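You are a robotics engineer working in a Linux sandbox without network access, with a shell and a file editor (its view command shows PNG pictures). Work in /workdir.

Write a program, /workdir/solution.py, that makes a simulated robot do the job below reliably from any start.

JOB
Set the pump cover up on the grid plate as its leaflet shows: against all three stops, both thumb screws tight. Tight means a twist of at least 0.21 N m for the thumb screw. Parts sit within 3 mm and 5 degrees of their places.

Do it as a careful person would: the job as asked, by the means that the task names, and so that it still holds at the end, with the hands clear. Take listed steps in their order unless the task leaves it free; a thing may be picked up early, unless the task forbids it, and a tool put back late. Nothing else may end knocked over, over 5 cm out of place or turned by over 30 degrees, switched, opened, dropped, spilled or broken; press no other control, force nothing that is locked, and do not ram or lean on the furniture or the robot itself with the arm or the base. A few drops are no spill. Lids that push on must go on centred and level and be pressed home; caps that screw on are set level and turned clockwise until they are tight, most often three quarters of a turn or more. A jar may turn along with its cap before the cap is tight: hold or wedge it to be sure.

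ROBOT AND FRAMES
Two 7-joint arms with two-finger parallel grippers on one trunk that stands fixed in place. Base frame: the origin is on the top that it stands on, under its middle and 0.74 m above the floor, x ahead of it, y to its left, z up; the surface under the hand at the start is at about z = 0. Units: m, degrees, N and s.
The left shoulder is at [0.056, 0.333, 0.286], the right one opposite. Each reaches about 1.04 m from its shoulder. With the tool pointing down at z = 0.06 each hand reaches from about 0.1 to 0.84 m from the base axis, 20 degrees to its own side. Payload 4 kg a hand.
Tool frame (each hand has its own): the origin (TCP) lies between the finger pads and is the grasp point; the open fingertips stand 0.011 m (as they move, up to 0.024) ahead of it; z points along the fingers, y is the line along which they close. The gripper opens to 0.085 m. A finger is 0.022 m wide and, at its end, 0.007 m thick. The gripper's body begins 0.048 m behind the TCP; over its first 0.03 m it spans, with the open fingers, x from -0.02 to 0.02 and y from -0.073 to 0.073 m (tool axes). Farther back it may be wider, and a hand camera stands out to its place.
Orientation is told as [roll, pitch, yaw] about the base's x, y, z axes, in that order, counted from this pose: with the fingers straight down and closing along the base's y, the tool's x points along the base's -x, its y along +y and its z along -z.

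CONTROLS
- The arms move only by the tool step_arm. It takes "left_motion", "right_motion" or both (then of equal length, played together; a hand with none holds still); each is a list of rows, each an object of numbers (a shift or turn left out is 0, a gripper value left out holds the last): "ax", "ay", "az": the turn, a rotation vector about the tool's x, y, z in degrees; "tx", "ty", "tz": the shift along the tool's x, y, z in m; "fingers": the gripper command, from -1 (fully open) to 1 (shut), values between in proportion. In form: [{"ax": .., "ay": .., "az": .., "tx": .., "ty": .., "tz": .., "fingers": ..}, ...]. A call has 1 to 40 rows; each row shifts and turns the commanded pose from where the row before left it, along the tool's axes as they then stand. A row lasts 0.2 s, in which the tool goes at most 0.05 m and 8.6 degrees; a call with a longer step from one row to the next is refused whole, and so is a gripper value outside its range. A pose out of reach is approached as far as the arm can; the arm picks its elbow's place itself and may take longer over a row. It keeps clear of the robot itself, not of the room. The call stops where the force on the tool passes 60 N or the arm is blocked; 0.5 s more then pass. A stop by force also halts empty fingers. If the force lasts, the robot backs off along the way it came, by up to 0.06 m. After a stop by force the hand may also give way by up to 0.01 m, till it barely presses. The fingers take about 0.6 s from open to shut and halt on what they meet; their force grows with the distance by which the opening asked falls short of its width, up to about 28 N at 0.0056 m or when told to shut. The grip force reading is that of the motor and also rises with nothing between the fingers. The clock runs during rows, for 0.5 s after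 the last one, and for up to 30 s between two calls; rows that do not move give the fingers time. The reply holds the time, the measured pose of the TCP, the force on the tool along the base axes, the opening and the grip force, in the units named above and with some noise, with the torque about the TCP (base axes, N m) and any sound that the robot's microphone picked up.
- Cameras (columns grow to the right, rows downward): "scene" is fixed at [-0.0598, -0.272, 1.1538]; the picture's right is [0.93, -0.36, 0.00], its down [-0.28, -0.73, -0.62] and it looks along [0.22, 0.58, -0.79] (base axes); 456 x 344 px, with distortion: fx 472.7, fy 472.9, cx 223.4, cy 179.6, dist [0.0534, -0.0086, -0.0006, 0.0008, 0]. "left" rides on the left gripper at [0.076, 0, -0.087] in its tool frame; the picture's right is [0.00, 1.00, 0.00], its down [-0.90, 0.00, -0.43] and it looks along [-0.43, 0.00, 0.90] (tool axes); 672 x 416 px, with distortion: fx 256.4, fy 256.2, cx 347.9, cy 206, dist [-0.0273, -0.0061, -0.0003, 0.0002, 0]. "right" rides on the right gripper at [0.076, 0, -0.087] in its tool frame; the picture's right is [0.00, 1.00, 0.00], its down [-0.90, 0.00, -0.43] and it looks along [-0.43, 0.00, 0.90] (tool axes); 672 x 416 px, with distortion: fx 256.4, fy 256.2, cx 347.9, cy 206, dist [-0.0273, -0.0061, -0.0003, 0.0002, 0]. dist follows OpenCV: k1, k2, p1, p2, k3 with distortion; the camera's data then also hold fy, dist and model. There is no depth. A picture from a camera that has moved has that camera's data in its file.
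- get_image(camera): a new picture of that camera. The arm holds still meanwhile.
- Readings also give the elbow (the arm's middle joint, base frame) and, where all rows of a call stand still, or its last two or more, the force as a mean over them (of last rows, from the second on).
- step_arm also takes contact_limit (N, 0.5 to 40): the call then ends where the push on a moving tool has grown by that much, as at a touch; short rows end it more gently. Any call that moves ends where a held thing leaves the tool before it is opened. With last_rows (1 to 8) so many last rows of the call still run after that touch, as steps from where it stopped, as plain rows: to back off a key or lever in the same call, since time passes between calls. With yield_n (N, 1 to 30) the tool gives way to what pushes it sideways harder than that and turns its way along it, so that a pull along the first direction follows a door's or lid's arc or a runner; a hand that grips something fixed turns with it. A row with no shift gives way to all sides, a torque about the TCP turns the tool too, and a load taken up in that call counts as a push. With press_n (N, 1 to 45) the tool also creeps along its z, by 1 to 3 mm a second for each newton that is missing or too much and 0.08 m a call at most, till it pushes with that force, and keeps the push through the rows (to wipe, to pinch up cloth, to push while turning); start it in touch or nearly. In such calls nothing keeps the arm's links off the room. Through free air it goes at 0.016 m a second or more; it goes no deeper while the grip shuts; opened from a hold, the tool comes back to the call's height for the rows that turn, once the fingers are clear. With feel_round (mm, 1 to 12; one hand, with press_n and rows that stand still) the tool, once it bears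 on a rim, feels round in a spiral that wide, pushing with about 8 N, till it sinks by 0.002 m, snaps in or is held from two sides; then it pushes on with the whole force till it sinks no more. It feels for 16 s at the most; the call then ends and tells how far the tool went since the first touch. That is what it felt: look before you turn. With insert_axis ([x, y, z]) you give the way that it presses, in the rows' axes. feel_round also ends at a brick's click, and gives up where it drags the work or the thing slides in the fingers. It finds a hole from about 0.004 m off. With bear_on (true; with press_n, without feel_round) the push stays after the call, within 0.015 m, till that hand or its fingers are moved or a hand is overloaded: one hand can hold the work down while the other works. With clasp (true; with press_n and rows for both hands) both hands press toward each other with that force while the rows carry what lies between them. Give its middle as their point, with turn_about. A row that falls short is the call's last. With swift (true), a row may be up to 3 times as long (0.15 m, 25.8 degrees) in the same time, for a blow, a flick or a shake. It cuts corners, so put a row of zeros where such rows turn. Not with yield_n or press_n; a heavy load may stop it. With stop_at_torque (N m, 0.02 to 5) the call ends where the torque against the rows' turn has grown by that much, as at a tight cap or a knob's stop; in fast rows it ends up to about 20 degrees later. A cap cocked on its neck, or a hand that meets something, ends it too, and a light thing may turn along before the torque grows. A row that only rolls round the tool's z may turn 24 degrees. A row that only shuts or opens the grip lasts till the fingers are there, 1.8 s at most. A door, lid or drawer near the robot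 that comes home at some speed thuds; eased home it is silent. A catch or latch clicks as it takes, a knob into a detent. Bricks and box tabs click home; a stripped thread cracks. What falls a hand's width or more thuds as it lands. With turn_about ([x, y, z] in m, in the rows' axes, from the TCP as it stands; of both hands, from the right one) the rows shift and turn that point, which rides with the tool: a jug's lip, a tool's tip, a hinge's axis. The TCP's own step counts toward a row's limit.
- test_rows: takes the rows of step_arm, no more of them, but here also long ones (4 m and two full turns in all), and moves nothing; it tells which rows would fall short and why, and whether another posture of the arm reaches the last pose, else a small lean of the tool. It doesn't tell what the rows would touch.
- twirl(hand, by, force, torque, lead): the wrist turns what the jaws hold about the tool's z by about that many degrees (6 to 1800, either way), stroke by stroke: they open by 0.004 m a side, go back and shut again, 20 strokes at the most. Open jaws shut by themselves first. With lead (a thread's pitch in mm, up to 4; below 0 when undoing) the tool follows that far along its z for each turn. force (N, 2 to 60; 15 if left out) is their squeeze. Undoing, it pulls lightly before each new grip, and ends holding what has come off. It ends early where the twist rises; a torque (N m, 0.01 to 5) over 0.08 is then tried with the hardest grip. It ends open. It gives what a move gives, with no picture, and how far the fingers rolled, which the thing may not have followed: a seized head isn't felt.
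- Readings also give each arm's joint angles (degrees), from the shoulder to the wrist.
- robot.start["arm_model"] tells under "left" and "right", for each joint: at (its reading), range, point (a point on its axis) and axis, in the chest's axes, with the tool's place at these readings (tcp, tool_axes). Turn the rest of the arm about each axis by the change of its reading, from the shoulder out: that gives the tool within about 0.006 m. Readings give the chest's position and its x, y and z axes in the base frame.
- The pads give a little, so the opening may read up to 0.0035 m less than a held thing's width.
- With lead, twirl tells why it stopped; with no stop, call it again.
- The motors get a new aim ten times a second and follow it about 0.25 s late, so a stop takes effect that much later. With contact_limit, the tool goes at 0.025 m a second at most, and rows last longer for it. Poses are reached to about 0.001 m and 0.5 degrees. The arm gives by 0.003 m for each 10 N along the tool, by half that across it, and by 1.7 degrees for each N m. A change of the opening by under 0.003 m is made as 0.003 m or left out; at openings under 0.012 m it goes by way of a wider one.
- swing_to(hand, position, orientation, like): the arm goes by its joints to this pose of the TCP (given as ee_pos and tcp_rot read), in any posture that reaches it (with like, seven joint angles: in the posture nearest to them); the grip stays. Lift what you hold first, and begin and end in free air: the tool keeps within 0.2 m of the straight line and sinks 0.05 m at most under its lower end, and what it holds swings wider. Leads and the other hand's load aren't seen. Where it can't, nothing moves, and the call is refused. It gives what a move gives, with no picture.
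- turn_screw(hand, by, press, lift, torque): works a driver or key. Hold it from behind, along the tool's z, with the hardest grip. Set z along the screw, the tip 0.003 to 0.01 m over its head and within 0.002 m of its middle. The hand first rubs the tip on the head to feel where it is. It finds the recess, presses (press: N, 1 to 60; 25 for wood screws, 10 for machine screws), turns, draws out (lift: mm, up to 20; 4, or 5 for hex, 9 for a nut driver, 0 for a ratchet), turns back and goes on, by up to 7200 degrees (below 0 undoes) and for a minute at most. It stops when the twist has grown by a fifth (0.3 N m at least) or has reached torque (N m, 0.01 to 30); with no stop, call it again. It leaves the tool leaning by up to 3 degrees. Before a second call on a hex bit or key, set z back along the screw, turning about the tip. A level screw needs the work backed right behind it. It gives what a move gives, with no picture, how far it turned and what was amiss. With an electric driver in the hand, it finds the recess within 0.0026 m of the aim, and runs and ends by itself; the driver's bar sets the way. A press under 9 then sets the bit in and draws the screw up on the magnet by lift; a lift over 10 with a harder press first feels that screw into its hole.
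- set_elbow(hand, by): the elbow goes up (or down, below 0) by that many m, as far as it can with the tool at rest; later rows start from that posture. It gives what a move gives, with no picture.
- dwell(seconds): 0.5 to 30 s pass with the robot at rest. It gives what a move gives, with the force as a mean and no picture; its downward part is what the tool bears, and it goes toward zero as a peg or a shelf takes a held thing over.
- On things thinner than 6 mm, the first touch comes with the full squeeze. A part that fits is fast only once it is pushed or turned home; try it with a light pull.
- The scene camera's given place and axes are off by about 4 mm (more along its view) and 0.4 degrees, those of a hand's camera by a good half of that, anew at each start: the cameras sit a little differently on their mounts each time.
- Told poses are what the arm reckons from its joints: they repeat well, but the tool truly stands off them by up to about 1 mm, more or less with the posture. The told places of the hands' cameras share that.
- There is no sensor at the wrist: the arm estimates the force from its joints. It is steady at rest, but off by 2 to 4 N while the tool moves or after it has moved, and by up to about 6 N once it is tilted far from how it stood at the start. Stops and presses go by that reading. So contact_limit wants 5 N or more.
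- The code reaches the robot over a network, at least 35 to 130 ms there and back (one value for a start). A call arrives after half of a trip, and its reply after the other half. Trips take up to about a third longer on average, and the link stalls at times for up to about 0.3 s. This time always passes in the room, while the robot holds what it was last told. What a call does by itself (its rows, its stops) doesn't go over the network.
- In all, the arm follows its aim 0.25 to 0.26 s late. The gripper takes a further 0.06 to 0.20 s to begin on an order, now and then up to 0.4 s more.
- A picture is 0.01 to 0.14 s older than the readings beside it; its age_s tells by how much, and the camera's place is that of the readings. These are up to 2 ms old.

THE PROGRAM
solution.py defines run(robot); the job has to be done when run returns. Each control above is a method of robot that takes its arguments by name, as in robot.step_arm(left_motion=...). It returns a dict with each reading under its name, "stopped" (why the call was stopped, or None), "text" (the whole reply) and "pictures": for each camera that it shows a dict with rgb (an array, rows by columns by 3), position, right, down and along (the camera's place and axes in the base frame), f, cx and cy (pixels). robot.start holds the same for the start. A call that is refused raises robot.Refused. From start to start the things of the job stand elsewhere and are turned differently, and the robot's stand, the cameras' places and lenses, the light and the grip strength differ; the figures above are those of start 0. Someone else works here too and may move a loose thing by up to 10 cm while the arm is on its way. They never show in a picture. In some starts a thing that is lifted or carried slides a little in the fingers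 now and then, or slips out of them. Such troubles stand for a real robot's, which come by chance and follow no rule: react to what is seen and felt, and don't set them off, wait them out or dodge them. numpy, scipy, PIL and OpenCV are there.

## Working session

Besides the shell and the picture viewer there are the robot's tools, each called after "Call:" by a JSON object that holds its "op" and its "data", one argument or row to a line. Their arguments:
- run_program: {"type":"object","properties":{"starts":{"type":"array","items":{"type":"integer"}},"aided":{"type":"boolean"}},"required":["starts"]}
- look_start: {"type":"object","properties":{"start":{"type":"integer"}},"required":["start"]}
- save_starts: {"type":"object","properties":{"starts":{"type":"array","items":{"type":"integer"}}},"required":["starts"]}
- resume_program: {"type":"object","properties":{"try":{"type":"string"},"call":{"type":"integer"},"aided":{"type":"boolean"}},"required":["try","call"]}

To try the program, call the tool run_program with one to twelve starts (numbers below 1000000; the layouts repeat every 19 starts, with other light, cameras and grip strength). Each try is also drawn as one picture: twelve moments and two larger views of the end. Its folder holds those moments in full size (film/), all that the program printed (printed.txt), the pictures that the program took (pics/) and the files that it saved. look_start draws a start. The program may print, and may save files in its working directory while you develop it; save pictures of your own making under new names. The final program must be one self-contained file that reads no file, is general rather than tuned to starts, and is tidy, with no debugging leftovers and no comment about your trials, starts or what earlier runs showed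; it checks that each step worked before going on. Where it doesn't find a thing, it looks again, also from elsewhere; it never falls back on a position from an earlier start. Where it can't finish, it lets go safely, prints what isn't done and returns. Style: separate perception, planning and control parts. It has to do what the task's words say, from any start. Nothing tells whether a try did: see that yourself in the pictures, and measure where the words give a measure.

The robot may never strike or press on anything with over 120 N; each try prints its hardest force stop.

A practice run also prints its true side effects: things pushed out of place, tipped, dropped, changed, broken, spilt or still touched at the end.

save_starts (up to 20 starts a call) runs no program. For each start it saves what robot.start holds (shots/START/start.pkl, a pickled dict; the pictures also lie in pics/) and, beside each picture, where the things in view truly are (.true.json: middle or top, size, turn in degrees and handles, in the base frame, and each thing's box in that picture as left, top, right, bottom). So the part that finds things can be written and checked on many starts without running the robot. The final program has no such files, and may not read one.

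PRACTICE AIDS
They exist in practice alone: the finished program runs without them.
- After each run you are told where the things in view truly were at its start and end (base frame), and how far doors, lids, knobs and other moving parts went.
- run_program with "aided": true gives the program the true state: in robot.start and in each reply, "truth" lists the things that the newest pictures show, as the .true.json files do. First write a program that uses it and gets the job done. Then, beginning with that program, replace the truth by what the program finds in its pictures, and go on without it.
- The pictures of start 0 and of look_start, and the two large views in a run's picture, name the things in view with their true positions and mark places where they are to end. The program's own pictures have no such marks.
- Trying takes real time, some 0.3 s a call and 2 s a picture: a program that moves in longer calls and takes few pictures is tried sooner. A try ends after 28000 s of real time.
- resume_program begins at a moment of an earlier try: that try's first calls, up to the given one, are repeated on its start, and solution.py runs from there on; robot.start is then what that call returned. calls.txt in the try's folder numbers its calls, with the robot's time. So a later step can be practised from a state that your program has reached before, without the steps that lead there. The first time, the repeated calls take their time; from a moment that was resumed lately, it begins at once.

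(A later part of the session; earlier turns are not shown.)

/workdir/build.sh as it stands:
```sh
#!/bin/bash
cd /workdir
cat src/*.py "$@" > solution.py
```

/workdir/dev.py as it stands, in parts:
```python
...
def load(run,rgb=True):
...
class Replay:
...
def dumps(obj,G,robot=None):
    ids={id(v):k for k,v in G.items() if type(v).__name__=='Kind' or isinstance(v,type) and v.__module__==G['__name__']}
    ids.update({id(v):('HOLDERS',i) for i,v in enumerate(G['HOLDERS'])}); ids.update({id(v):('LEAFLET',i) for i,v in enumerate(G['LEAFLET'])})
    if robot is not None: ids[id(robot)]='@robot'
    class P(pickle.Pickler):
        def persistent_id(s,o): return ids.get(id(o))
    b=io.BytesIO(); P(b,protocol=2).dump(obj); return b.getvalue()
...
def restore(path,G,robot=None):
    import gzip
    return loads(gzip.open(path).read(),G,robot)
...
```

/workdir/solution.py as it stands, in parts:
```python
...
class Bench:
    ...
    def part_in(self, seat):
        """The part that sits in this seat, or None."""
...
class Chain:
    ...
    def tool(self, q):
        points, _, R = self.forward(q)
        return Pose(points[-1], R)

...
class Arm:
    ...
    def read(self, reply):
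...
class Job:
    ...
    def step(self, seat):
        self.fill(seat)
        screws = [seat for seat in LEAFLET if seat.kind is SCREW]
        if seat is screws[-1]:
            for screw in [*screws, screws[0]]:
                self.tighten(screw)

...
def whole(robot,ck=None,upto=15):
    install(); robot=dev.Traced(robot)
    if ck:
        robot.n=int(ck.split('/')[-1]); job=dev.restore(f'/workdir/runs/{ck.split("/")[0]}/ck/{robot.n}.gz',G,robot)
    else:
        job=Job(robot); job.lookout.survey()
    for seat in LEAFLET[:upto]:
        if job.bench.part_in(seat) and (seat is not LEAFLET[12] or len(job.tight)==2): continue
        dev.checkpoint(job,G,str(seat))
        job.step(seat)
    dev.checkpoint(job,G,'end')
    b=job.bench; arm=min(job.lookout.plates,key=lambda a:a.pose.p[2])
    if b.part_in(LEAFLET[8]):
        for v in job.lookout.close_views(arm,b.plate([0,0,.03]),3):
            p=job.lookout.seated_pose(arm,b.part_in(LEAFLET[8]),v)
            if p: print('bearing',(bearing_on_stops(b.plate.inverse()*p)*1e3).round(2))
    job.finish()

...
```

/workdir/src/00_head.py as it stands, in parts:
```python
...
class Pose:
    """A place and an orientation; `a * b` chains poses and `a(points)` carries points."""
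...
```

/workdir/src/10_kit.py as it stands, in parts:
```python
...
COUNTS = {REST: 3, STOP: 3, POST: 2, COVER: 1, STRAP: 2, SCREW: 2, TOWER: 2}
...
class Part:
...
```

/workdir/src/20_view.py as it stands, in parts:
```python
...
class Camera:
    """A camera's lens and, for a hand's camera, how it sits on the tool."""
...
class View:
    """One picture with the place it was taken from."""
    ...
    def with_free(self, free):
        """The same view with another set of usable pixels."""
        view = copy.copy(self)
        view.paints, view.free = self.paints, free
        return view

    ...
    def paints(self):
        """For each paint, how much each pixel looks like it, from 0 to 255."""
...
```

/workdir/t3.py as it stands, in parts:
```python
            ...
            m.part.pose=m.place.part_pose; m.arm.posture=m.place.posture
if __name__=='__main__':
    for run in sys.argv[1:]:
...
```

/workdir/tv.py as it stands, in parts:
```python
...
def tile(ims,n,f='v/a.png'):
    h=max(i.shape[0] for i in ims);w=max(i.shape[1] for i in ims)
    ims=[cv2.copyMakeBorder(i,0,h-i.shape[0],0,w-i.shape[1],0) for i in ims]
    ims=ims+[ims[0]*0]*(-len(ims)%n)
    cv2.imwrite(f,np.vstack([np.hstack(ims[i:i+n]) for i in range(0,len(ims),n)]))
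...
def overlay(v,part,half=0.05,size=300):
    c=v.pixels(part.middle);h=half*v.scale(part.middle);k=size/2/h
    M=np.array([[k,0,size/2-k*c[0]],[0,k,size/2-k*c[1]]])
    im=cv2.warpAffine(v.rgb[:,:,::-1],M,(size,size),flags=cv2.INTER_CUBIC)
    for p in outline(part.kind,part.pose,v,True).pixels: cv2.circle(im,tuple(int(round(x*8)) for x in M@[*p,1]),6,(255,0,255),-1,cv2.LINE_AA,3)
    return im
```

```bash
cd /workdir && sed -n '/CK 408/,$p' runs/011_start3/trace.txt | grep -v TEXT| cut -c1-230 | sed -n 1,100p; cat tv.py
```

```text
== CK 408 thumb screw at hole (-2, 0)
[towards 1.6s] l thumb screw (0.192,0.011) T0 -> (-2, 0) w28 lean 0/0 gap 8.0/8.0 cost 1.6
  #409 swing l t743     -> [337.7, -52.0, 160.0] [5.2, 18.5, 86.5] F[-2.0, -0.0, 1.0] o36.5
  #410 img left
  #411 step_ l t744 1 [0.0, 0.0, 0.0] [-0.04]  -> [337.7, -52.2, 160.2] [5.2, 18.5, 86.5] F[-2.0, 0.0, 0.0] o44.5
  #412 swing l t746     -> [323.3, -121.4, 163.3] [0.1, 0.1, 59.8] F[-2.0, 1.0, 1.0] o44.5
  #413 step_ l t747 1 [-0.0, 0.0, -0.0]   -> [323.2, -121.6, 164.5] [0.0, 0.1, 59.8] F[-2.0, 0.0, 2.0] o44.5
  #414 img left
[identify 0.1s] 0.93 T0 d[0.3, 0.1, 0.7] r[-0.0, -0.0, 4.2]
[sighted 0.9s] l thumb screw (0.191,0.011) T0 -> (-2, 0) w28 lean 0/0 gap 8.0/8.0 cost 1.5
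  #415 step_ l t749 1 [0.0, 0.0, 0.0] [-0.04]  -> [323.2, -121.5, 164.3] [0.0, 0.1, 59.8] F[-2.0, 0.0, 2.0] o44.5
  #416 swing l t750     -> [323.6, -121.8, 165.0] [-0.1, 0.1, 44.9] F[-3.0, 1.0, 0.0] o44.5
  #417 step_ l t751 1 [-0.0, 0.0, -0.0]   -> [323.7, -121.9, 164.8] [-0.1, 0.1, 45.0] F[-3.0, 1.0, 0.0] o44.5
  #418 step_ l t757 27 [-0.0, -0.0, 80.0]  {'contact_limit': 7.0} -> [323.8, -121.2, 85.0] [-0.1, 0.1, 45.0] F[-3.0, -0.0, 1.0] o44.5
  #419 step_ l t759 1 [0.0, 0.0, 0.0] [1.0]  -> [323.8, -121.4, 85.7] [0.0, 0.1, 45.0] F[-3.0, 1.0, 2.0] o27.9
  #420 img left
[in_hand 0.1s] d[0.0, -0.2, 0.1] r[0.0, -0.0, 0.0] like 0.77 agree 0.8255813953488372
  #421 step_ l t761 4 [0.0, 0.0, -30.0]   -> [323.9, -121.0, 115.2] [-0.1, 0.1, 45.0] F[-2.0, -0.0, -1.0] o27.9
  #422 step_ l t762 3 [-0.6, 0.2, -77.6]   -> [323.5, -120.7, 193.2] [0.0, 0.1, 45.0] F[-1.0, -2.0, 0.0] o27.9
  #423 swing l t765     -> [313.1, 129.9, 192.0] [-0.2, 0.0, 105.1] F[-2.0, 0.0, 1.0] o27.9
  #424 step_ l t766 2 [-0.1, -0.0, 37.4]   -> [312.4, 130.0, 154.6] [-0.2, 0.0, 105.0] F[-3.0, 0.0, -0.0] o27.9
  #425 img left
[in_hand 0.1s] d[-2.5, -0.1, 3.1] r[0.0, -11.3, 0.0] like 0.68 agree 0.9212454212454212
[relocate_plate 0.0s] d[0.0, 0.4, -0.1] r[0.0, 0.0, -0.0] holes 9
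  #426 step_ l t767 2 [-2.9, -0.1, 6.8]   -> [311.6, 132.6, 148.1] [-0.1, 11.5, 104.8] F[-3.0, 0.0, -0.0] o27.9
  #427 step_ l t770 33 [-9.7, -0.0, 48.0]  {'contact_limit': 7.0} -> [312.5, 132.3, 136.3] [0.0, 11.4, 104.8] F[-3.0, -0.0, 1.0] o27.9 STOP stopped in row 11 (left hand): the force on the tool changed by as much as was asked; the 
  #428 step_ l t790 5 [0.0, 0.0, 0.0]  {'press_n': 10.0, 'insert_axis': [-0.2, -0.0, 0.98], 'feel_round': 4} -> [313.2, 134.1, 102.8] [0.0, 15.2, 106.6] F[-2.0, -2.0, 3.0] o27.9 STOP stopped in row 5 (left hand): it sank and bears
  #429 step_ l t792 3 [-1.0, 0.0, 3.9]  {'contact_limit': 7.0} -> [312.9, 134.2, 102.1] [0.0, 15.3, 106.5] F[-4.0, -0.0, 1.0] o27.9 STOP stopped in row 3 (left hand): the force on the tool changed by as much as was asked; the comm
  #430 step_ l t793 3 [-0.9, 0.0, 3.2]  {'contact_limit': 7.0} -> [312.7, 134.5, 101.6] [-0.1, 15.5, 106.3] F[-4.0, -1.0, 2.0] o27.9 STOP stopped in row 3 (left hand): the force on the tool changed by as much as was asked; the com
  #431 step_ l t794 1 [0.0, 0.0, 0.0] [-0.04]  -> [313.5, 133.9, 101.6] [0.3, 15.1, 106.4] F[-3.0, -0.0, 1.0] o43.5
  #432 step_ l t796 6 [0.0, 0.0, -80.0]   -> [307.7, 154.3, 178.4] [0.2, 15.2, 106.4] F[-2.0, -0.0, 1.0] o43.5
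  #433 img left
[relocate_plate 0.1s] d[0.5, 0.2, -0.1] r[0.0, 0.0, -0.0] holes 13
[just_placed 0.0s] d[0.8, 3.6, 0.0] r[-0.0, 0.0, -0.1] like 0.39 agree 0.5449628127112914
[release 0.1s] ended d[1.7, 3.9, 2.1] r[-3.9, -1.2, 1.2]
[towards 0.8s] r thumb screw (-0.064,0.002) T4 -> (-2, 0) w28 lean -4/0 gap 8.0/8.0 cost 1.5
  #433 swing_to REFUSED it found no way there; nothing moved
  #434 swing l t799     -> [470.4, 214.7, 412.4] [-33.2, 40.1, 115.3] F[-4.0, 2.0, 7.0] o43.5
  #434 swing_to REFUSED it found no way there; nothing moved
  #435 swing l t802     -> [476.6, 273.0, 564.2] [-55.7, 52.1, 109.6] F[-6.0, 1.0, 9.0] o43.5
  #436 swing l t803     -> [420.1, 329.7, 719.8] [-90.1, 60.0, 90.0] F[-5.0, 0.0, 9.0] o43.5
  #437 swing r t807     -> [338.3, 91.1, 218.8] [-13.1, 2.5, -103.7] F[0.0, -1.0, 1.0] o29.3
  #438 img right
  #439 step_ r t808 1 [0.0, 0.0, 0.0] [-0.04]  -> [338.5, 91.0, 218.7] [-13.1, 2.5, -103.8] F[0.0, -1.0, 1.0] o44.5
  #440 swing r t810     -> [312.6, 141.0, 177.5] [0.1, -4.3, -74.8] F[1.0, -2.0, -1.0] o44.5
  #441 step_ r t810 1 [0.0, 0.0, 0.0]   -> [312.8, 140.5, 177.7] [0.1, -4.2, -75.0] F[1.0, -2.0, -1.0] o44.5
  #442 img right
[identify 0.3s] 0.47 T0 d[-0.7, 2.3, -10.0] r[3.9, 1.5, 4.7]
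  #443 swing r t813     -> [318.2, 125.1, 142.3] [-1.5, -13.0, -86.9] F[1.0, -0.0, 0.0] o44.5
  #444 img right
  #445 swing r t816     -> [225.8, 125.2, 169.3] [28.5, -22.2, -61.6] F[3.0, -2.0, -3.0] o44.5
  #446 img right
  #447 swing r t818     -> [277.2, 167.8, 267.0] [24.6, 12.5, -71.6] F[-0.0, -2.0, -3.0] o44.5
  #448 swing r t820     -> [291.7, 57.5, 151.9] [11.6, 18.2, -84.2] F[-0.0, -1.0, 0.0] o44.5
  #449 img right
[sighted 2.8s] NONE
[towards 0.6s] r thumb screw (-0.067,0.001) T0 -> (-2, 0) w28 lean 0/0 gap 8.0/8.0 cost 1.5
  #450 swing r t825     -> [319.4, 80.4, 166.2] [-16.6, 5.4, -117.2] F[-1.0, -1.0, -1.0] o44.5
  #451 img right
  #452 step_ r t826 1 [0.0, 0.0, 0.0] [-0.04]  -> [319.2, 80.3, 166.1] [-16.6, 5.4, -117.1] F[-1.0, -1.0, -1.0] o44.5
  #453 swing r t828     -> [314.5, 136.5, 168.2] [0.1, -0.2, -90.2] F[0.0, -2.0, -0.0] o44.5
  #454 step_ r t828 1 [-0.0, 0.0, -0.0]   -> [314.4, 136.4, 168.5] [0.1, -0.2, -90.2] F[0.0, -2.0, -0.0] o44.5
  #455 img right
[identify 0.2s] 0.57 T80 d[-0.3, -1.0, -0.4] r[-79.9, 23.6, 50.6]
[sighted 1.2s] r thumb screw (-0.065,0.001) T80 -> (-2, 0) w28 lean 20/-60 gap 8.0/8.0 cost 4.1
  #456 step_ r t830 1 [0.0, 0.0, 0.0] [-0.04]  -> [314.4, 136.4, 168.4] [0.1, -0.2, -90.2] F[0.0, -2.0, -0.0] o44.5
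  #457 swing r t839     -> [303.6, 174.7, 158.2] [0.0, 20.0, 104.3] F[2.0, -2.0, -2.0] o44.5
  #458 step_ r t840 1 [0.0, -0.0, -0.0]   -> [303.6, 174.7, 158.2] [0.0, 20.0, 104.3] F[2.0, -2.0, -2.0] o44.5
  #459 step_ r t846 28 [0.0, 0.0, 80.0]  {'contact_limit': 7.0} -> [310.6, 148.3, 83.0] [0.1, 20.0, 104.3] F[0.0, 0.0, -1.0] o44.5
  #460 step_ r t848 1 [0.0, 0.0, 0.0] [1.0]  -> [310.5, 148.3, 82.9] [0.1, 20.0, 104.3] F[0.0, 0.0, -1.0] o27.2
  #461 img right
[in_hand 0.0s] d[-0.8, 0.2, -0.2] r[-0.0, 0.0, 0.2] like 0.77 agree 0.8935294117647059
  #462 step_ r t850 4 [10.3, 0.0, -28.2]   -> [311.1, 148.2, 113.0] [0.1, 20.0, 104.3] F[-0.0, -1.0, -3.0] o27.2
  #463 step_ r t850 2 [11.8, -0.2, -32.0]   -> [310.9, 147.8, 146.8] [0.1, 20.0, 104.3] F[0.0, -1.0, -3.0] o27.2
  #464 swing r t854     -> [344.6, 151.1, 229.2] [3.7, -19.4, 132.5] F[0.0, -2.0, 1.0] o0.0 STOP stopped (right hand): the held thing left the tool; the commanded pose is now the measured one
PRINT Setback: the right arm was stopped: stopped (right hand): the held thing left the tool; the commanded pose is now the measured one.
  #465 step_ r t855 1 [0.0, 0.0, 0.0] [-0.04]  -> [342.3, 152.1, 228.9] [3.8, -19.5, 132.7] F[-1.0, -1.0, -0.0] o44.5
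  #466 step_ r t857 6 [0.0, 0.0, -80.0]   -> [364.6, 136.0, 304.2] [3.8, -19.4, 132.7] F[-0.0, -0.0, -1.0] o44.5
  #467 swing r t859     -> [349.3, 158.7, 152.4] [4.4, -15.1, 146.4] F[0.0, -0.0, 1.0] o44.5
  #468 img right
  #469 swing r t862     -> [283.8, 176.7, 151.7] [7.6, 12.6, 173.8] F[1.0, -1.0, -2.0] o44.5
  #470 img right
  #471 swing r t865     -> [312.4, 132.3, 149.9] [-15.9, -15.4, 119.4] F[1.0, -1.0, -0.0] o44.5
  #472 img right
[towards 1.0s] NONE
  #473 swing r t872     -> [194.5, 16.2, 249.0] [-15.1, 3.3, 142.1] F[0.0, -0.0, -1.0] o44.5
  #474 img right
  #475 swing r t874     -> [281.8, -133.8, 181.9] [0.3, 10.9, 92.2] F[0.0, 0.0, -0.0] o44.5
  #476 img right
  #477 swing r t877     -> [149.2, 198.6, 245.0] [-5.7, 8.7, 121.1] F[0.0, -1.0, -2.0] o44.5
  #478 img right
  #479 swing r t880     -> [318.1, 198.3, 252.0] [-2.3, 11.9, 144.0] F[-0.0, -0.0, -2.0] o44.5
  #480 img right
  #481 swing r t882     -> [358.0, 57.3, 254.3] [-0.5, 11.3, 138.3] F[1.0, 0.0, -1.0] o44.5
  #482 img right
  #483 swing r t884     -> [295.7, 322.2, 222.1] [-8.0, 31.3, 176.6] F[2.0, -2.0, -2.0] o44.5
  #484 img right
  #485 swing r t889     -> [391.8, -186.9, 251.5] [-9.8, 5.4, 89.0] F[1.0, -1.0, -1.0] o44.5
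  #486 img right
  #487 swing r t892     -> [-34.3, 109.0, 213.7] [4.0, 25.6, 173.0] F[2.0, -1.0, -2.0] o44.5
from solution import *
import dev
np.set_printoptions(precision=4,suppress=True,linewidth=160)
def views_of(run):
    L=dev.load(run);st=L[0][2]
    class Rb: start=st
    rig=Rig(Rb);V=[];truth=None
    for n,k,o in L[1:]:
        if isinstance(o,str): continue
        for a in rig.arms: a.read(o)
        if 'truth' in o and o['truth']: truth=o['truth']
        if n=='get_image' and k['camera']!='scene':
            a=rig.arms[k['camera']=='right'];v=View(a.camera,o['pictures'][a.side],a.pose,a.opening);v.side=a.side;v.q=a.posture;v.age=o['pictures'][a.side]['age_s'];v.truth=truth;v.file=o['pictures'][a.side]['file'];V.append(v)
    return rig,V,st
def tile(ims,n,f='v/a.png'):
    h=max(i.shape[0] for i in ims);w=max(i.shape[1] for i in ims)
    ims=[cv2.copyMakeBorder(i,0,h-i.shape[0],0,w-i.shape[1],0) for i in ims]
    ims=ims+[ims[0]*0]*(-len(ims)%n)
    cv2.imwrite(f,np.vstack([np.hstack(ims[i:i+n]) for i in range(0,len(ims),n)]))
def calibrated(run):
    rig,V,st=views_of(run)
    plate=find_plate(V[:6]); P={}
    for a in rig.arms:
        S=[(v,*measure_grid(v,plate,0.008)) for v in V if v.side==a.side]
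        S=[s for s in S if len(s[1])>=10]
        if S:
            a.camera.mount,P[a.side]=calibrate(S,plate)
            print(a.side,(a.camera.mount.p-CAMERA_IN_TOOL.p)*1e3,P[a.side].p,np.degrees(P[a.side].yaw))
    return rig,V,st,P
def ready(run):
    import os,pickle
    f=run+'/cal.pkl'
    if not os.path.exists(f):
        rig,V,st,P=calibrated(run)
        pickle.dump(({a.side:(a.camera.mount.p,a.camera.mount.R) for a in rig.arms},{k:(p.p,p.R) for k,p in P.items()}),open(f,'wb'))
    M,P=pickle.load(open(f,'rb'));rig,V,st=views_of(run);P={k:Pose(*p) for k,p in P.items()}
    for a in rig.arms:
        a.camera.mount=Pose(*M[a.side])
        if a.side in P: a.camera.white=plate_colour([v for v in V if v.side==a.side],P[a.side])
    return rig,V,st,P
KN={k.name.split()[-1]:k for k in COUNTS}
def truth_of(V):
    T={}
    for v in V:
        for t in v.truth or []:
            if t['name'].split()[-1] in KN: T[tuple(t['centre'])]=t
    return list(T.values())
def bbox_centre(p): c=p.kind.corners; return p.pose((c.min(0)+c.max(0))/2)
def overlay(v,part,half=0.05,size=300):
    c=v.pixels(part.middle);h=half*v.scale(part.middle);k=size/2/h
    M=np.array([[k,0,size/2-k*c[0]],[0,k,size/2-k*c[1]]])
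    im=cv2.warpAffine(v.rgb[:,:,::-1],M,(size,size),flags=cv2.INTER_CUBIC)
    for p in outline(part.kind,part.pose,v,True).pixels: cv2.circle(im,tuple(int(round(x*8)) for x in M@[*p,1]),6,(255,0,255),-1,cv2.LINE_AA,3)
    return im
```

```bash
cd /workdir && cat > t6.py <<'E'
import sys,dev,cv2,numpy as np
from tv import tile
run=sys.argv[1]; L=dev.load('runs/'+run); 
calls=[l for l in L[1:] if isinstance(l[2],dict)]
off=int(sys.argv[2]); box=eval(sys.argv[3]); k=float(sys.argv[4]); ims=[]
for n in map(int,sys.argv[6:]):
    name,kw,o=calls[n-1-off]; p=list(o['pictures'].values())[0]['rgb'][:,:,::-1]
    im=cv2.resize(p[box[1]:box[3],box[0]:box[2]],None,fx=k,fy=k,interpolation=cv2.INTER_CUBIC).copy(); cv2.putText(im,str(n),(5,20),0,.7,(255,0,255),2); ims.append(im)
tile(ims,int(sys.argv[5]))
E
grep -n -B3 -A3 'd\[-4.7' runs/011_start3/trace.txt | cut -c1-150; grep -n -B1 'd\[0.2, 0.2, 6.8' runs/011_start3/trace.txt | cut -c1-150;  grep -n -B1 'd\[-0.1, 0.3, 0.1\] r\[0.0, -0.1' runs/011_start3/trace.txt | cut -c1-150; python t6.py 011_start3 0 "(270,130,430,310)" 2.5 3 216 221 239 420 425 461
```

```text
162-  #125 step_ r t245 27 [0.0, -0.0, 80.0]  {'contact_limit': 7.0} -> [395.0, 212.6, 60.3] [0.0, 0.2, 150.0] F[-0.0, -1.0, 2.0] o31.5
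163-  #126 step_ r t246 1 [0.0, 0.0, 0.0] [1.0]  -> [394.9, 212.8, 61.4] [0.0, 0.2, 150.0] F[-1.0, -1.0, 0.0] o16.0
164-  #127 img right
165:[in_hand 0.1s] d[-4.7, 0.3, 6.2] r[-0.1, 0.7, 0.1] like 0.88 agree 0.9474885844748859
166-  #128 step_ r t248 4 [0.0, 0.0, -30.0]   -> [394.6, 212.1, 91.0] [0.0, 0.2, 150.0] F[-1.0, -0.0, -1.0] o16.0
167-  #129 step_ r t249 4 [-0.0, 0.2, -93.4]   -> [395.0, 211.7, 184.7] [0.0, 0.2, 150.0] F[0.0, 0.0, -2.0] o15.6
168-  #130 swing r t251     -> [346.3, 126.8, 183.4] [0.1, -0.4, 135.3] F[-1.0, -0.0, -1.0] o15.6
233-  #175 img right
234:[in_hand 0.1s] d[0.2, 0.2, 6.8] r[0.0, 0.2, -0.0] like 0.91 agree 0.8612677947891486
227-  #170 img right
228:[in_hand 0.0s] d[-0.1, 0.3, 0.1] r[0.0, -0.1, -0.0] like 0.81 agree 0.866182836771072
```

View /workdir/v/a.png

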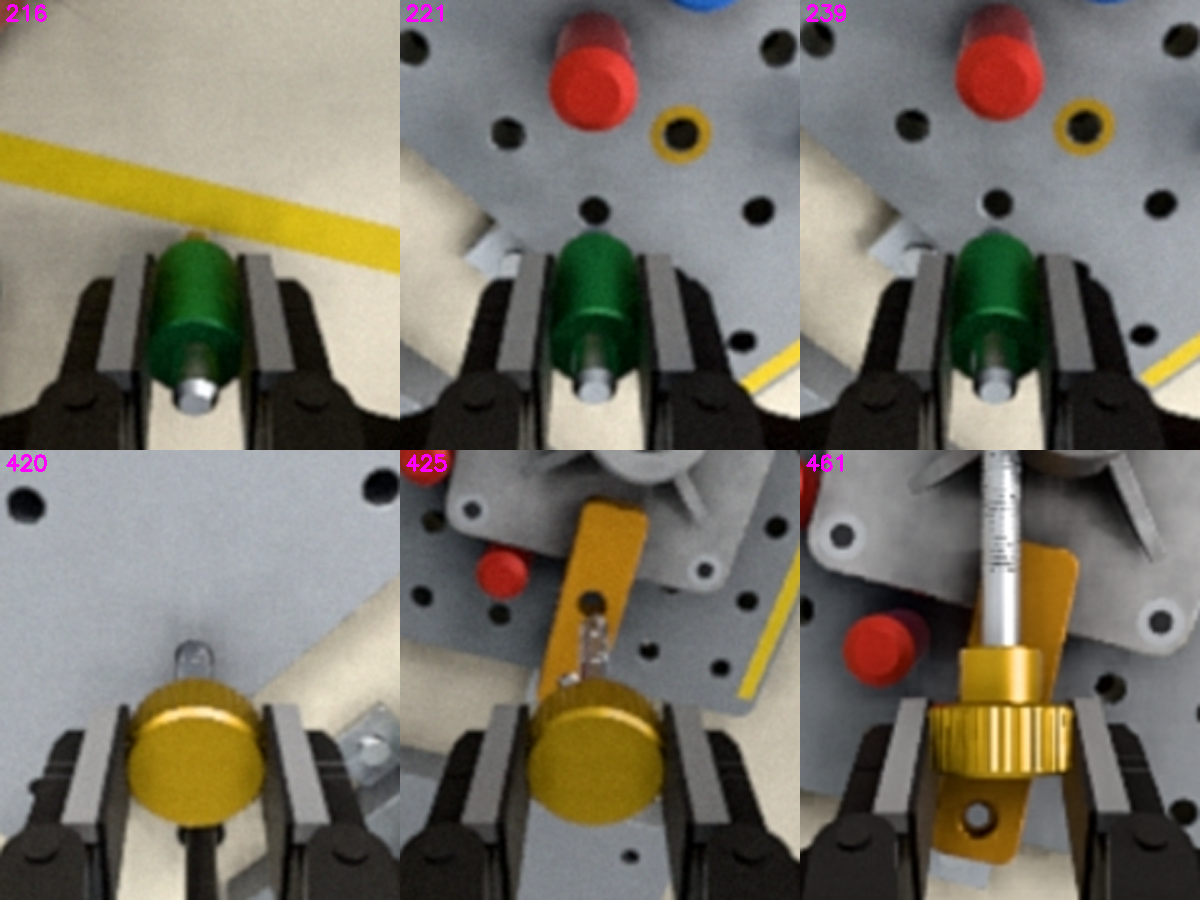

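```bash
cd /workdir && ls runs; python - <<'E'
import json,glob
f=sorted(glob.glob('shots/2/pics/*scene*true.json'))[0]
for t in json.load(open(f))[:30]: print(t)
E
tail -32 runs/011_start1/trace.txt | cut -c1-200; cat runs/011_start1/printed.txt | tail -30
```

```text
002_start1
003_start1
004_start1
005_start1
006_start1
007_start1
008_start13
008_start14
008_start6
009_start3
010_start3
011_start1
011_start3
  #121 swing l t261     -> [251.3, 319.4, 203.7] [-11.1, 27.4, -35.3] F[-1.0, 0.0, -2.0] o85.1
  #122 img left
  #123 swing l t268     -> [-83.9, 337.1, 385.0] [22.6, -27.4, 23.8] F[2.0, 5.0, -2.0] o85.1
  #124 swing l t270     -> [-111.4, 257.9, 250.8] [-16.3, -16.9, 49.9] F[-0.0, 5.0, -2.0] o85.1
  #125 img left
[take_stock 10.2s] 13 views, 2 holders; rest [-30, 30, 10] T1; rest [-30, -30, 10] T0; rest [-163, -37, -5] T180; stop [-51, -117, 17] T0; stop [-148, -190, 17] T0; stop [-127, 90, 17] T0; heel post [
[towards 1.3s] r rest (-0.163,-0.037) T180 -> bench w20 lean -30/60 gap 2.5/8.0 cost 9.9
PRINT Setback: there is no clear way for the left arm.
[towards 1.1s] r rest (-0.163,-0.037) T180 -> bench w20 lean 45/-45 gap 2.0/8.0 cost 13.8
PRINT Setback: there is no clear way for the left arm.
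[towards 1.1s] l rest (-0.163,-0.037) T180 -> bench w20 lean 45/-45 gap 2.0/8.0 cost 13.8
  #126 step_ l t289 1 [0.0, 0.0, 0.0] [0.44]  -> [-111.4, 258.2, 250.8] [-16.3, -16.9, 50.2] F[0.0, 5.0, -2.0] o23.8
PRINT Setback: there is no clear way for the left arm.
[towards 1.1s] l rest (-0.163,-0.037) T180 -> bench w20 lean -30/60 gap 2.5/3.5 cost 14.7
  #127 step_ l t295 1 [0.0, 0.0, 0.0] [0.42]  -> [-111.4, 258.2, 250.8] [-16.3, -16.9, 50.2] F[0.0, 5.0, -2.0] o23.8
PRINT Setback: there is no clear way for the left arm.
[towards 1.4s] r rest (-0.163,-0.037) T180 -> bench w20 lean 45/-45 gap 2.0/8.0 cost 11.8
PRINT Setback: there is no clear way for the left arm.
[towards 1.1s] r rest (-0.163,-0.037) T180 -> bench w20 lean -30/60 gap 2.5/3.5 cost 15.9
PRINT Setback: there is no clear way for the left arm.
[towards 1.2s] l rest (-0.163,-0.037) T180 -> bench w20 lean 45/-45 gap 2.0/8.0 cost 16.8
  #128 step_ l t304 1 [0.0, 0.0, 0.0] [0.44]  -> [-111.4, 258.2, 250.8] [-16.3, -16.9, 50.2] F[0.0, 5.0, -2.0] o23.8
PRINT Setback: there is no clear way for the left arm.
[towards 1.1s] l rest (-0.163,-0.037) T180 -> bench w20 lean -30/60 gap 2.5/3.5 cost 17.7
  #129 step_ l t309 1 [0.0, 0.0, 0.0] [0.42]  -> [-111.4, 258.2, 250.8] [-16.3, -16.9, 50.2] F[0.0, 5.0, -2.0] o23.8
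PRINT Setback: there is no clear way for the left arm.
[towards 2.1s] r rest (-0.163,-0.037) T180 -> bench w20 lean -30/60 gap 2.5/8.0 cost 14.4
PRINT Setback: there is no clear way for the left arm.
[towards 2.2s] r rest (-0.163,-0.037) T180 -> bench w20 lean 45/-45 gap 2.0/8.0 cost 14.8
PRINT Setback: there is no clear way for the left arm.
[towards 2.1s] r rest (-0.163,-0.037) T180 -> bench w20 lean -30/60 gap 2.5/8.0 cost 17.4
PRINT Setback: there is no clear way for the left arm.
Setback: there is no clear way for the left arm.
Setback: there is no clear way for the left arm.
Setback: there is no clear way for the left arm.
Setback: there is no clear way for the left arm.
Setback: there is no clear way for the left arm.
Setback: there is no clear way for the left arm.
Setback: there is no clear way for the left arm.
Setback: there is no clear way for the left arm.
Setback: there is no clear way for the left arm.
Setback: there is no clear way for the left arm.
Setback: there is no clear way for the left arm.
Traceback (most recent call last):
  File "solution.py", line 2467, in run
    def run(robot): whole(robot)
                    ~~~~~^^^^^^^
  File "solution.py", line 2458, in whole
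    job.step(seat)
    ~~~~~~~~^^^^^^
  File "solution.py", line 2419, in step
    self.fill(seat)
    ~~~~~~~~~^^^^^^
  File "solution.py", line 2405, in fill
    raise Setback(f"no way was found to bring the {seat} into place")
<run_path>.Setback: no way was found to bring the rest at hole (1, 0) into placeTraceback (most recent call last):
  File "<stdin>", line 3, in <module>
KeyError: slice(None, 30, None)
```

```bash
cd /workdir && python - <<'E'
import json,glob
f=sorted(glob.glob('shots/2/pics/*scene*true.json'))[0]
d=json.load(open(f)); print(d.keys())
for k,v in d.items():
    if isinstance(v,list):
        for t in v[:14]: print(t)
    else: print(k,v)
E
grep -v '^  #' runs/011_start1/trace.txt | cut -c1-200 | head -40; sed -n '/CK [0-9]* rest at hole (1, 0)/,$p' runs/011_start1/trace.txt | head -20 | cut -c1-200
```

```text
dict_keys(['time_s', 'things'])
time_s 0.0
{'name': 'blue rest', 'centre': [0.299, 0.755, 0.017], 'size': [0.02, 0.02, 0.033], 'yaw': 143.0, 'tilt': 0, 'foot_top_z': [0.0, 0.033], 'box': [153, 140, 160, 150]}
{'name': 'blue rest', 'centre': [0.578, 0.691, 0.017], 'size': [0.02, 0.02, 0.033], 'yaw': -109.0, 'tilt': 0, 'foot_top_z': [0.0, 0.033], 'box': [236, 120, 242, 130]}
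{'name': 'blue rest', 'centre': [0.361, 0.741, 0.017], 'size': [0.02, 0.02, 0.033], 'yaw': 50.0, 'tilt': 0, 'foot_top_z': [0.0, 0.033], 'box': [172, 136, 179, 145]}
{'name': 'red stop', 'centre': [0.169, 0.594, 0.008], 'size': [0.016, 0.016, 0.051], 'yaw': 167.0, 'tilt': 90, 'foot_top_z': [-0.003, 0.019]}
{'name': 'red stop', 'centre': [0.415, 0.766, 0.026], 'size': [0.016, 0.016, 0.051], 'yaw': -36.0, 'tilt': 0, 'foot_top_z': [0.0, 0.051], 'box': [183, 122, 189, 135]}
{'name': 'red stop', 'centre': [0.429, 0.581, 0.026], 'size': [0.016, 0.016, 0.051], 'yaw': 152.0, 'tilt': 0, 'foot_top_z': [0.0, 0.051], 'box': [216, 154, 221, 166]}
{'name': 'cast pump cover', 'centre': [0.467, 0.413, 0.017], 'size': [0.103, 0.094, 0.034], 'yaw': -84.0, 'tilt': 0, 'foot_top_z': [0.0, 0.034], 'box': [237, 177, 279, 213]}
{'name': 'green heel post', 'centre': [0.162, 0.207, 0.026], 'size': [0.018, 0.018, 0.052], 'yaw': -40.0, 'tilt': 0, 'foot_top_z': [0.0, 0.052], 'box': [203, 287, 211, 299]}
{'name': 'target tower', 'centre': [0.407, 0.271, 0.041], 'size': [0.03, 0.026, 0.081], 'yaw': -175.0, 'tilt': 0, 'foot_top_z': [0.0, 0.081], 'box': [267, 217, 278, 238]}
{'name': 'clamp strap', 'centre': [0.475, 0.674, 0.006], 'size': [0.072, 0.02, 0.012], 'yaw': 7.0, 'tilt': 0, 'foot_top_z': [0.0, 0.012], 'box': [206, 135, 225, 150]}
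{'name': 'green heel post', 'centre': [0.184, 0.435, 0.026], 'size': [0.018, 0.018, 0.052], 'yaw': 166.0, 'tilt': 0, 'foot_top_z': [0.0, 0.052], 'box': [168, 220, 175, 233]}
{'name': 'target tower', 'centre': [0.483, 0.324, 0.041], 'size': [0.03, 0.026, 0.081], 'yaw': 104.0, 'tilt': 0, 'foot_top_z': [0.0, 0.081], 'box': [277, 193, 288, 214]}
{'name': 'clamp strap', 'centre': [0.498, 0.245, 0.006], 'size': [0.072, 0.02, 0.012], 'yaw': 54.0, 'tilt': 0, 'foot_top_z': [0.0, 0.012], 'box': [298, 217, 306, 240]}
{'name': 'thumb screw', 'centre': [0.307, 0.31, 0.02], 'size': [0.028, 0.028, 0.069], 'yaw': 171.0, 'tilt': 101, 'foot_top_z': [-0.003, 0.043], 'box': [225, 228, 238, 253]}
[calibrate 0.8s] right (array([0.312 , 0.0704, 0.0162]), np.float64(-89.89)) mount d[-2.1, 1.1, -1.2] r[-0.1, 0.1, -0.1]
[calibrate 0.7s] left (array([0.3132, 0.0703, 0.0163]), np.float64(-90.04)) mount d[-0.7, -0.0, 1.5] r[0.0, -0.1, 0.1]
[take_stock 18.9s] 20 views, 2 holders; rest [-16, -159, 7] T0; rest [-316, -29, 7] T0; rest [-162, -36, -5] T180; stop [-126, 90, 16] T0; stop [-51, -116, 16] T0; stop [-148, -190, 16] T0; heel post 
== CK 45 rest at hole (-1, 1)
[towards 1.9s] r rest (-0.016,-0.159) T0 -> (-1, 1) w20 lean -0/0 gap 8.0/8.0 cost 1.6
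[identify 0.2s] 0.78 T0 d[-1.3, 0.4, 0.6] r[-0.0, 0.0, -13.4]
[sighted 1.3s] r rest (-0.016,-0.160) T0 -> (-1, 1) w20 lean 0/0 gap 8.0/8.0 cost 1.4
[in_hand 0.0s] d[0.1, 0.2, 0.2] r[0.0, -0.1, -0.0] like 0.89 agree 0.961156614544552
[in_hand 0.0s] d[0.1, -0.0, 0.1] r[0.0, -0.0, -0.0] like 0.95 agree 0.9470091834202035
[relocate_plate 0.1s] d[0.4, 0.4, -0.2] r[0.0, 0.0, -0.0] holes 25
     TEXT  | 61, 0.557] right joints allow a turn about the tool's z of: [100.0, -300.0] the right tool went since the first touch: [0.0001, -0.0016, 0.0] chest position: [0.0001, 0.0, 0.2856] chest a
[relocate_plate 0.1s] d[0.4, 0.8, -0.4] r[0.0, 0.0, -0.0] holes 30
[just_placed 0.0s] d[-0.0, 0.2, -0.5] r[0.0, -0.6, -0.1] like 0.95 agree 1.0
[release 0.1s] ended d[0.0, -0.3, 0.4] r[1.2, -0.4, -0.3]
== CK 73 rest at hole (-1, -1)
[towards 1.1s] r rest (-0.316,-0.029) T0 -> (-1, -1) w20 lean -15/-15 gap 8.0/8.0 cost 2.4
[identify 0.1s] 0.92 T0 d[0.4, 0.3, 0.1] r[-0.0, 0.0, -1.4]
[sighted 0.8s] r rest (-0.317,-0.029) T0 -> (-1, -1) w20 lean -15/-15 gap 8.0/8.0 cost 2.4
[in_hand 0.0s] d[-0.2, 0.1, 0.0] r[-0.0, -0.0, 0.0] like 0.95 agree 0.9390243902439024
[in_hand 0.0s] d[-0.0, -0.1, -0.0] r[0.0, 0.0, -0.0] like 1.01 agree 0.8506695361071257
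[relocate_plate 0.1s] d[-0.2, 0.5, -0.1] r[0.0, 0.0, -0.0] holes 18
[relocate_plate 0.1s] d[0.1, 0.3, -0.2] r[0.0, 0.0, -0.1] holes 24
[just_placed 0.0s] d[-0.7, -0.1, -0.3] r[0.2, 0.0, -0.1] like 0.96 agree 1.0
[release 0.1s] ended d[-0.1, 0.3, -0.1] r[0.4, -0.1, -0.1]
== CK 95 rest at hole (1, 0)
[towards 1.1s] NONE
[take_stock 10.2s] 13 views, 2 holders; rest [-30, 30, 10] T1; rest [-30, -30, 10] T0; rest [-163, -37, -5] T180; stop [-51, -117, 17] T0; stop [-148, -190, 17] T0; stop [-127, 90, 17] T0; heel post [
[towards 1.3s] r rest (-0.163,-0.037) T180 -> bench w20 lean -30/60 gap 2.5/8.0 cost 9.9
PRINT Setback: there is no clear way for the left arm.
[towards 1.1s] r rest (-0.163,-0.037) T180 -> bench w20 lean 45/-45 gap 2.0/8.0 cost 13.8
PRINT Setback: there is no clear way for the left arm.
[towards 1.1s] l rest (-0.163,-0.037) T180 -> bench w20 lean 45/-45 gap 2.0/8.0 cost 13.8
PRINT Setback: there is no clear way for the left arm.
[towards 1.1s] l rest (-0.163,-0.037) T180 -> bench w20 lean -30/60 gap 2.5/3.5 cost 14.7
PRINT Setback: there is no clear way for the left arm.
[towards 1.4s] r rest (-0.163,-0.037) T180 -> bench w20 lean 45/-45 gap 2.0/8.0 cost 11.8
PRINT Setback: there is no clear way for the left arm.
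[towards 1.1s] r rest (-0.163,-0.037) T180 -> bench w20 lean -30/60 gap 2.5/3.5 cost 15.9
PRINT Setback: there is no clear way for the left arm.
[towards 1.2s] l rest (-0.163,-0.037) T180 -> bench w20 lean 45/-45 gap 2.0/8.0 cost 16.8
== CK 95 rest at hole (1, 0)
[towards 1.1s] NONE
  #96 step_ r t218 1 [-5.6, 0.3, -21.1]   -> [259.1, 95.2, 142.1] [0.1, -15.1, 15.2] F[-0.0, -1.0, -0.0] o35.6
  #97 swing r t220     -> [248.3, 64.2, 227.2] [3.4, 10.5, -4.3] F[-2.0, -1.0, 1.0] o35.6
  #98 img right
  #99 swing r t221     -> [338.3, -41.4, 225.2] [0.0, 10.6, -1.9] F[-1.0, -1.0, 0.0] o35.6
  #100 img right
  #101 swing r t223     -> [465.5, -153.3, 240.5] [-1.5, 27.1, -45.3] F[-2.0, -0.0, 1.0] o35.6
  #102 img right
  #103 swing r t227     -> [379.5, 200.8, 244.0] [-1.2, 14.3, -62.0] F[-1.0, -2.0, 1.0] o35.6
  #104 img right
  #105 swing r t229     -> [269.9, 291.4, 276.5] [-1.1, 5.7, -71.2] F[-1.0, -2.0, 0.0] o35.6
  #106 img right
  #107 swing r t233     -> [68.1, -62.2, 266.7] [0.3, 10.4, 8.2] F[-2.0, -0.0, 1.0] o35.6
  #108 img right
  #109 swing r t235     -> [62.9, 70.0, 264.3] [5.9, 17.6, -9.6] F[-2.0, -2.0, 1.0] o35.6
  #110 img right
  #111 swing r t238     -> [467.8, 2.7, 247.1] [3.1, -16.5, -25.6] F[0.0, -1.0, -1.0] o35.6
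  #112 img right
  #113 swing r t240     -> [238.2, 155.0, 241.9] [-3.1, 24.7, -31.0] F[-2.0, -1.0, 1.0] o35.6
```

```bash
cd /workdir && grep take_stock runs/011_start3/trace.txt | head -1; cat > t7.py <<'E'
# replays a run from a checkpoint, catching in_hand calls
import sys,pickle,glob,os
src=open('runs/'+sys.argv[1]+'/solution.py').read()
G={'__name__':'<run_path>'}; import types; m=types.ModuleType('<run_path>'); sys.modules['<run_path>']=m; G=m.__dict__
exec(src,G); import dev,numpy as np
os.chdir('/tmp')
R=dev.Replay('/workdir/runs/'+sys.argv[1]); out=[]
f=G['in_hand']
idx=[i for i,l in enumerate(R.L) if isinstance(l[2],dict)]
def spy(kind,held,view):
    r=f(kind,held,view); c=view.camera
    out.append(dict(n=idx.index(R.n),kind=kind.name,held=(held.p,held.R),res=r and (r.p,r.R),tool=(view.tool.p,view.tool.R),mount=(c.mount.p,c.mount.R),white=c.white,pic={k:v for k,v in R.L[R.n][2]['pictures'][R.L[R.n][1]['camera']].items()},free=view.free,truth=R.L[R.n][2].get('truth')))
    return r
G['in_hand']=spy
cks=sorted(int(p.split('/')[-1][:-3]) for p in glob.glob('/workdir/runs/'+sys.argv[1]+'/ck/*.gz'))
for a,b in zip(cks,cks[1:]+[len(idx)-1]):
    job=dev.restore(f'/workdir/runs/{sys.argv[1]}/ck/{a}.gz',G,R); R.n=idx[a]; R.stop=idx[b]
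    seat=next((s for s in G['LEAFLET'] if not job.bench.part_in(s)),None)
    try: job.step(seat)
    except BaseException as e: print(a,repr(e)[:100])
pickle.dump(out,open(f'/workdir/ih_{sys.argv[1]}.pkl','wb')); print(len(out))
E
time python t7.py 011_start3; time python t7.py 011_start1
```

```text
[take_stock 18.2s] 18 views, 2 holders; rest [-131, 45, 7] T0; rest [-297, -135, 6] T0; rest [-190, 179, 7] T0; stop [-143, 82, 16] T0; stop [-329, 6, 16] T0; stop [-106, -111, 16] T0; heel post [288, -117, 11] T0; heel post [110, 107, 12] T0; cover [-5, 170, -7] T0; strap [-119, 130, -10] T0; strap [-265, 154, -10] T0; thumb screw [311, 64, -2] T80; thumb screw [192, 11, 49] T0; tower [143, 56, 44] T0; tower [149, -103, 44] T0
Setback: a heel post did not go into its place.
Setback: the left hand was stopped: stopped in row 3 (left hand): the held thing left the tool; the commanded pose is now the measured one.
Setback: the right arm was stopped: stopped (right hand): the held thing left the tool; the commanded pose is now the measured one.
408 Setback('no way was found to bring the thumb screw at hole (-2, 0) into place')
32
Setback: there is no clear way for the left arm.
Setback: there is no clear way for the left arm.
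Setback: there is no clear way for the left arm.
Setback: there is no clear way for the left arm.
Setback: there is no clear way for the left arm.
Setback: there is no clear way for the left arm.
Setback: there is no clear way for the left arm.
Setback: there is no clear way for the left arm.
Setback: there is no clear way for the left arm.
Setback: there is no clear way for the left arm.
Setback: there is no clear way for the left arm.
95 Setback('no way was found to bring the rest at hole (1, 0) into place')
4
real	0m51.449s
user	0m48.722s
sys	0m4.100s

real	0m52.547s
user	0m51.972s
sys	0m2.179s
```

```bash
cd /workdir && ./build.sh && cat > ih.py <<'E'
from tv import *
import pickle
KIND={k.name:k for k in COUNTS}
def cases(*runs):
    C=[]
    for r in runs:
        for d in pickle.load(open(f'ih_{r}.pkl','rb')):
            cam=Camera(d['pic']); cam.mount=Pose(*d['mount']); cam.white=d['white']
            v=View(cam,d['pic'],Pose(*d['tool']),0.02); v.free=d['free']; v.n=d['n']; v.truth=d['truth']; v.run=r
            C.append((KIND[d['kind']],Pose(*d['held']),v,d['res'] and Pose(*d['res'])))
    return C
def show(kind,held,v,size=300,half=.04):
    v=v.with_free(np.ones_like(v.free)); part=Part(kind,v.tool*held)
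    a=overlay(v,part,half,size); w=copy.copy(v); w.rgb=np.dstack([v.paints[kind.paint]]*3)
    b=overlay(w,part,half,size); cv2.putText(a,str(v.n),(5,20),0,.7,(255,0,255),2)
    return np.vstack([a,b])
if __name__=='__main__':
    C=cases('011_start3')
    tile([show(k,h,v) for k,h,v,r in C if v.n in (127,216,221,420,425,170,175,371)],4)
E
python ih.py
```

```text
(no output)
```

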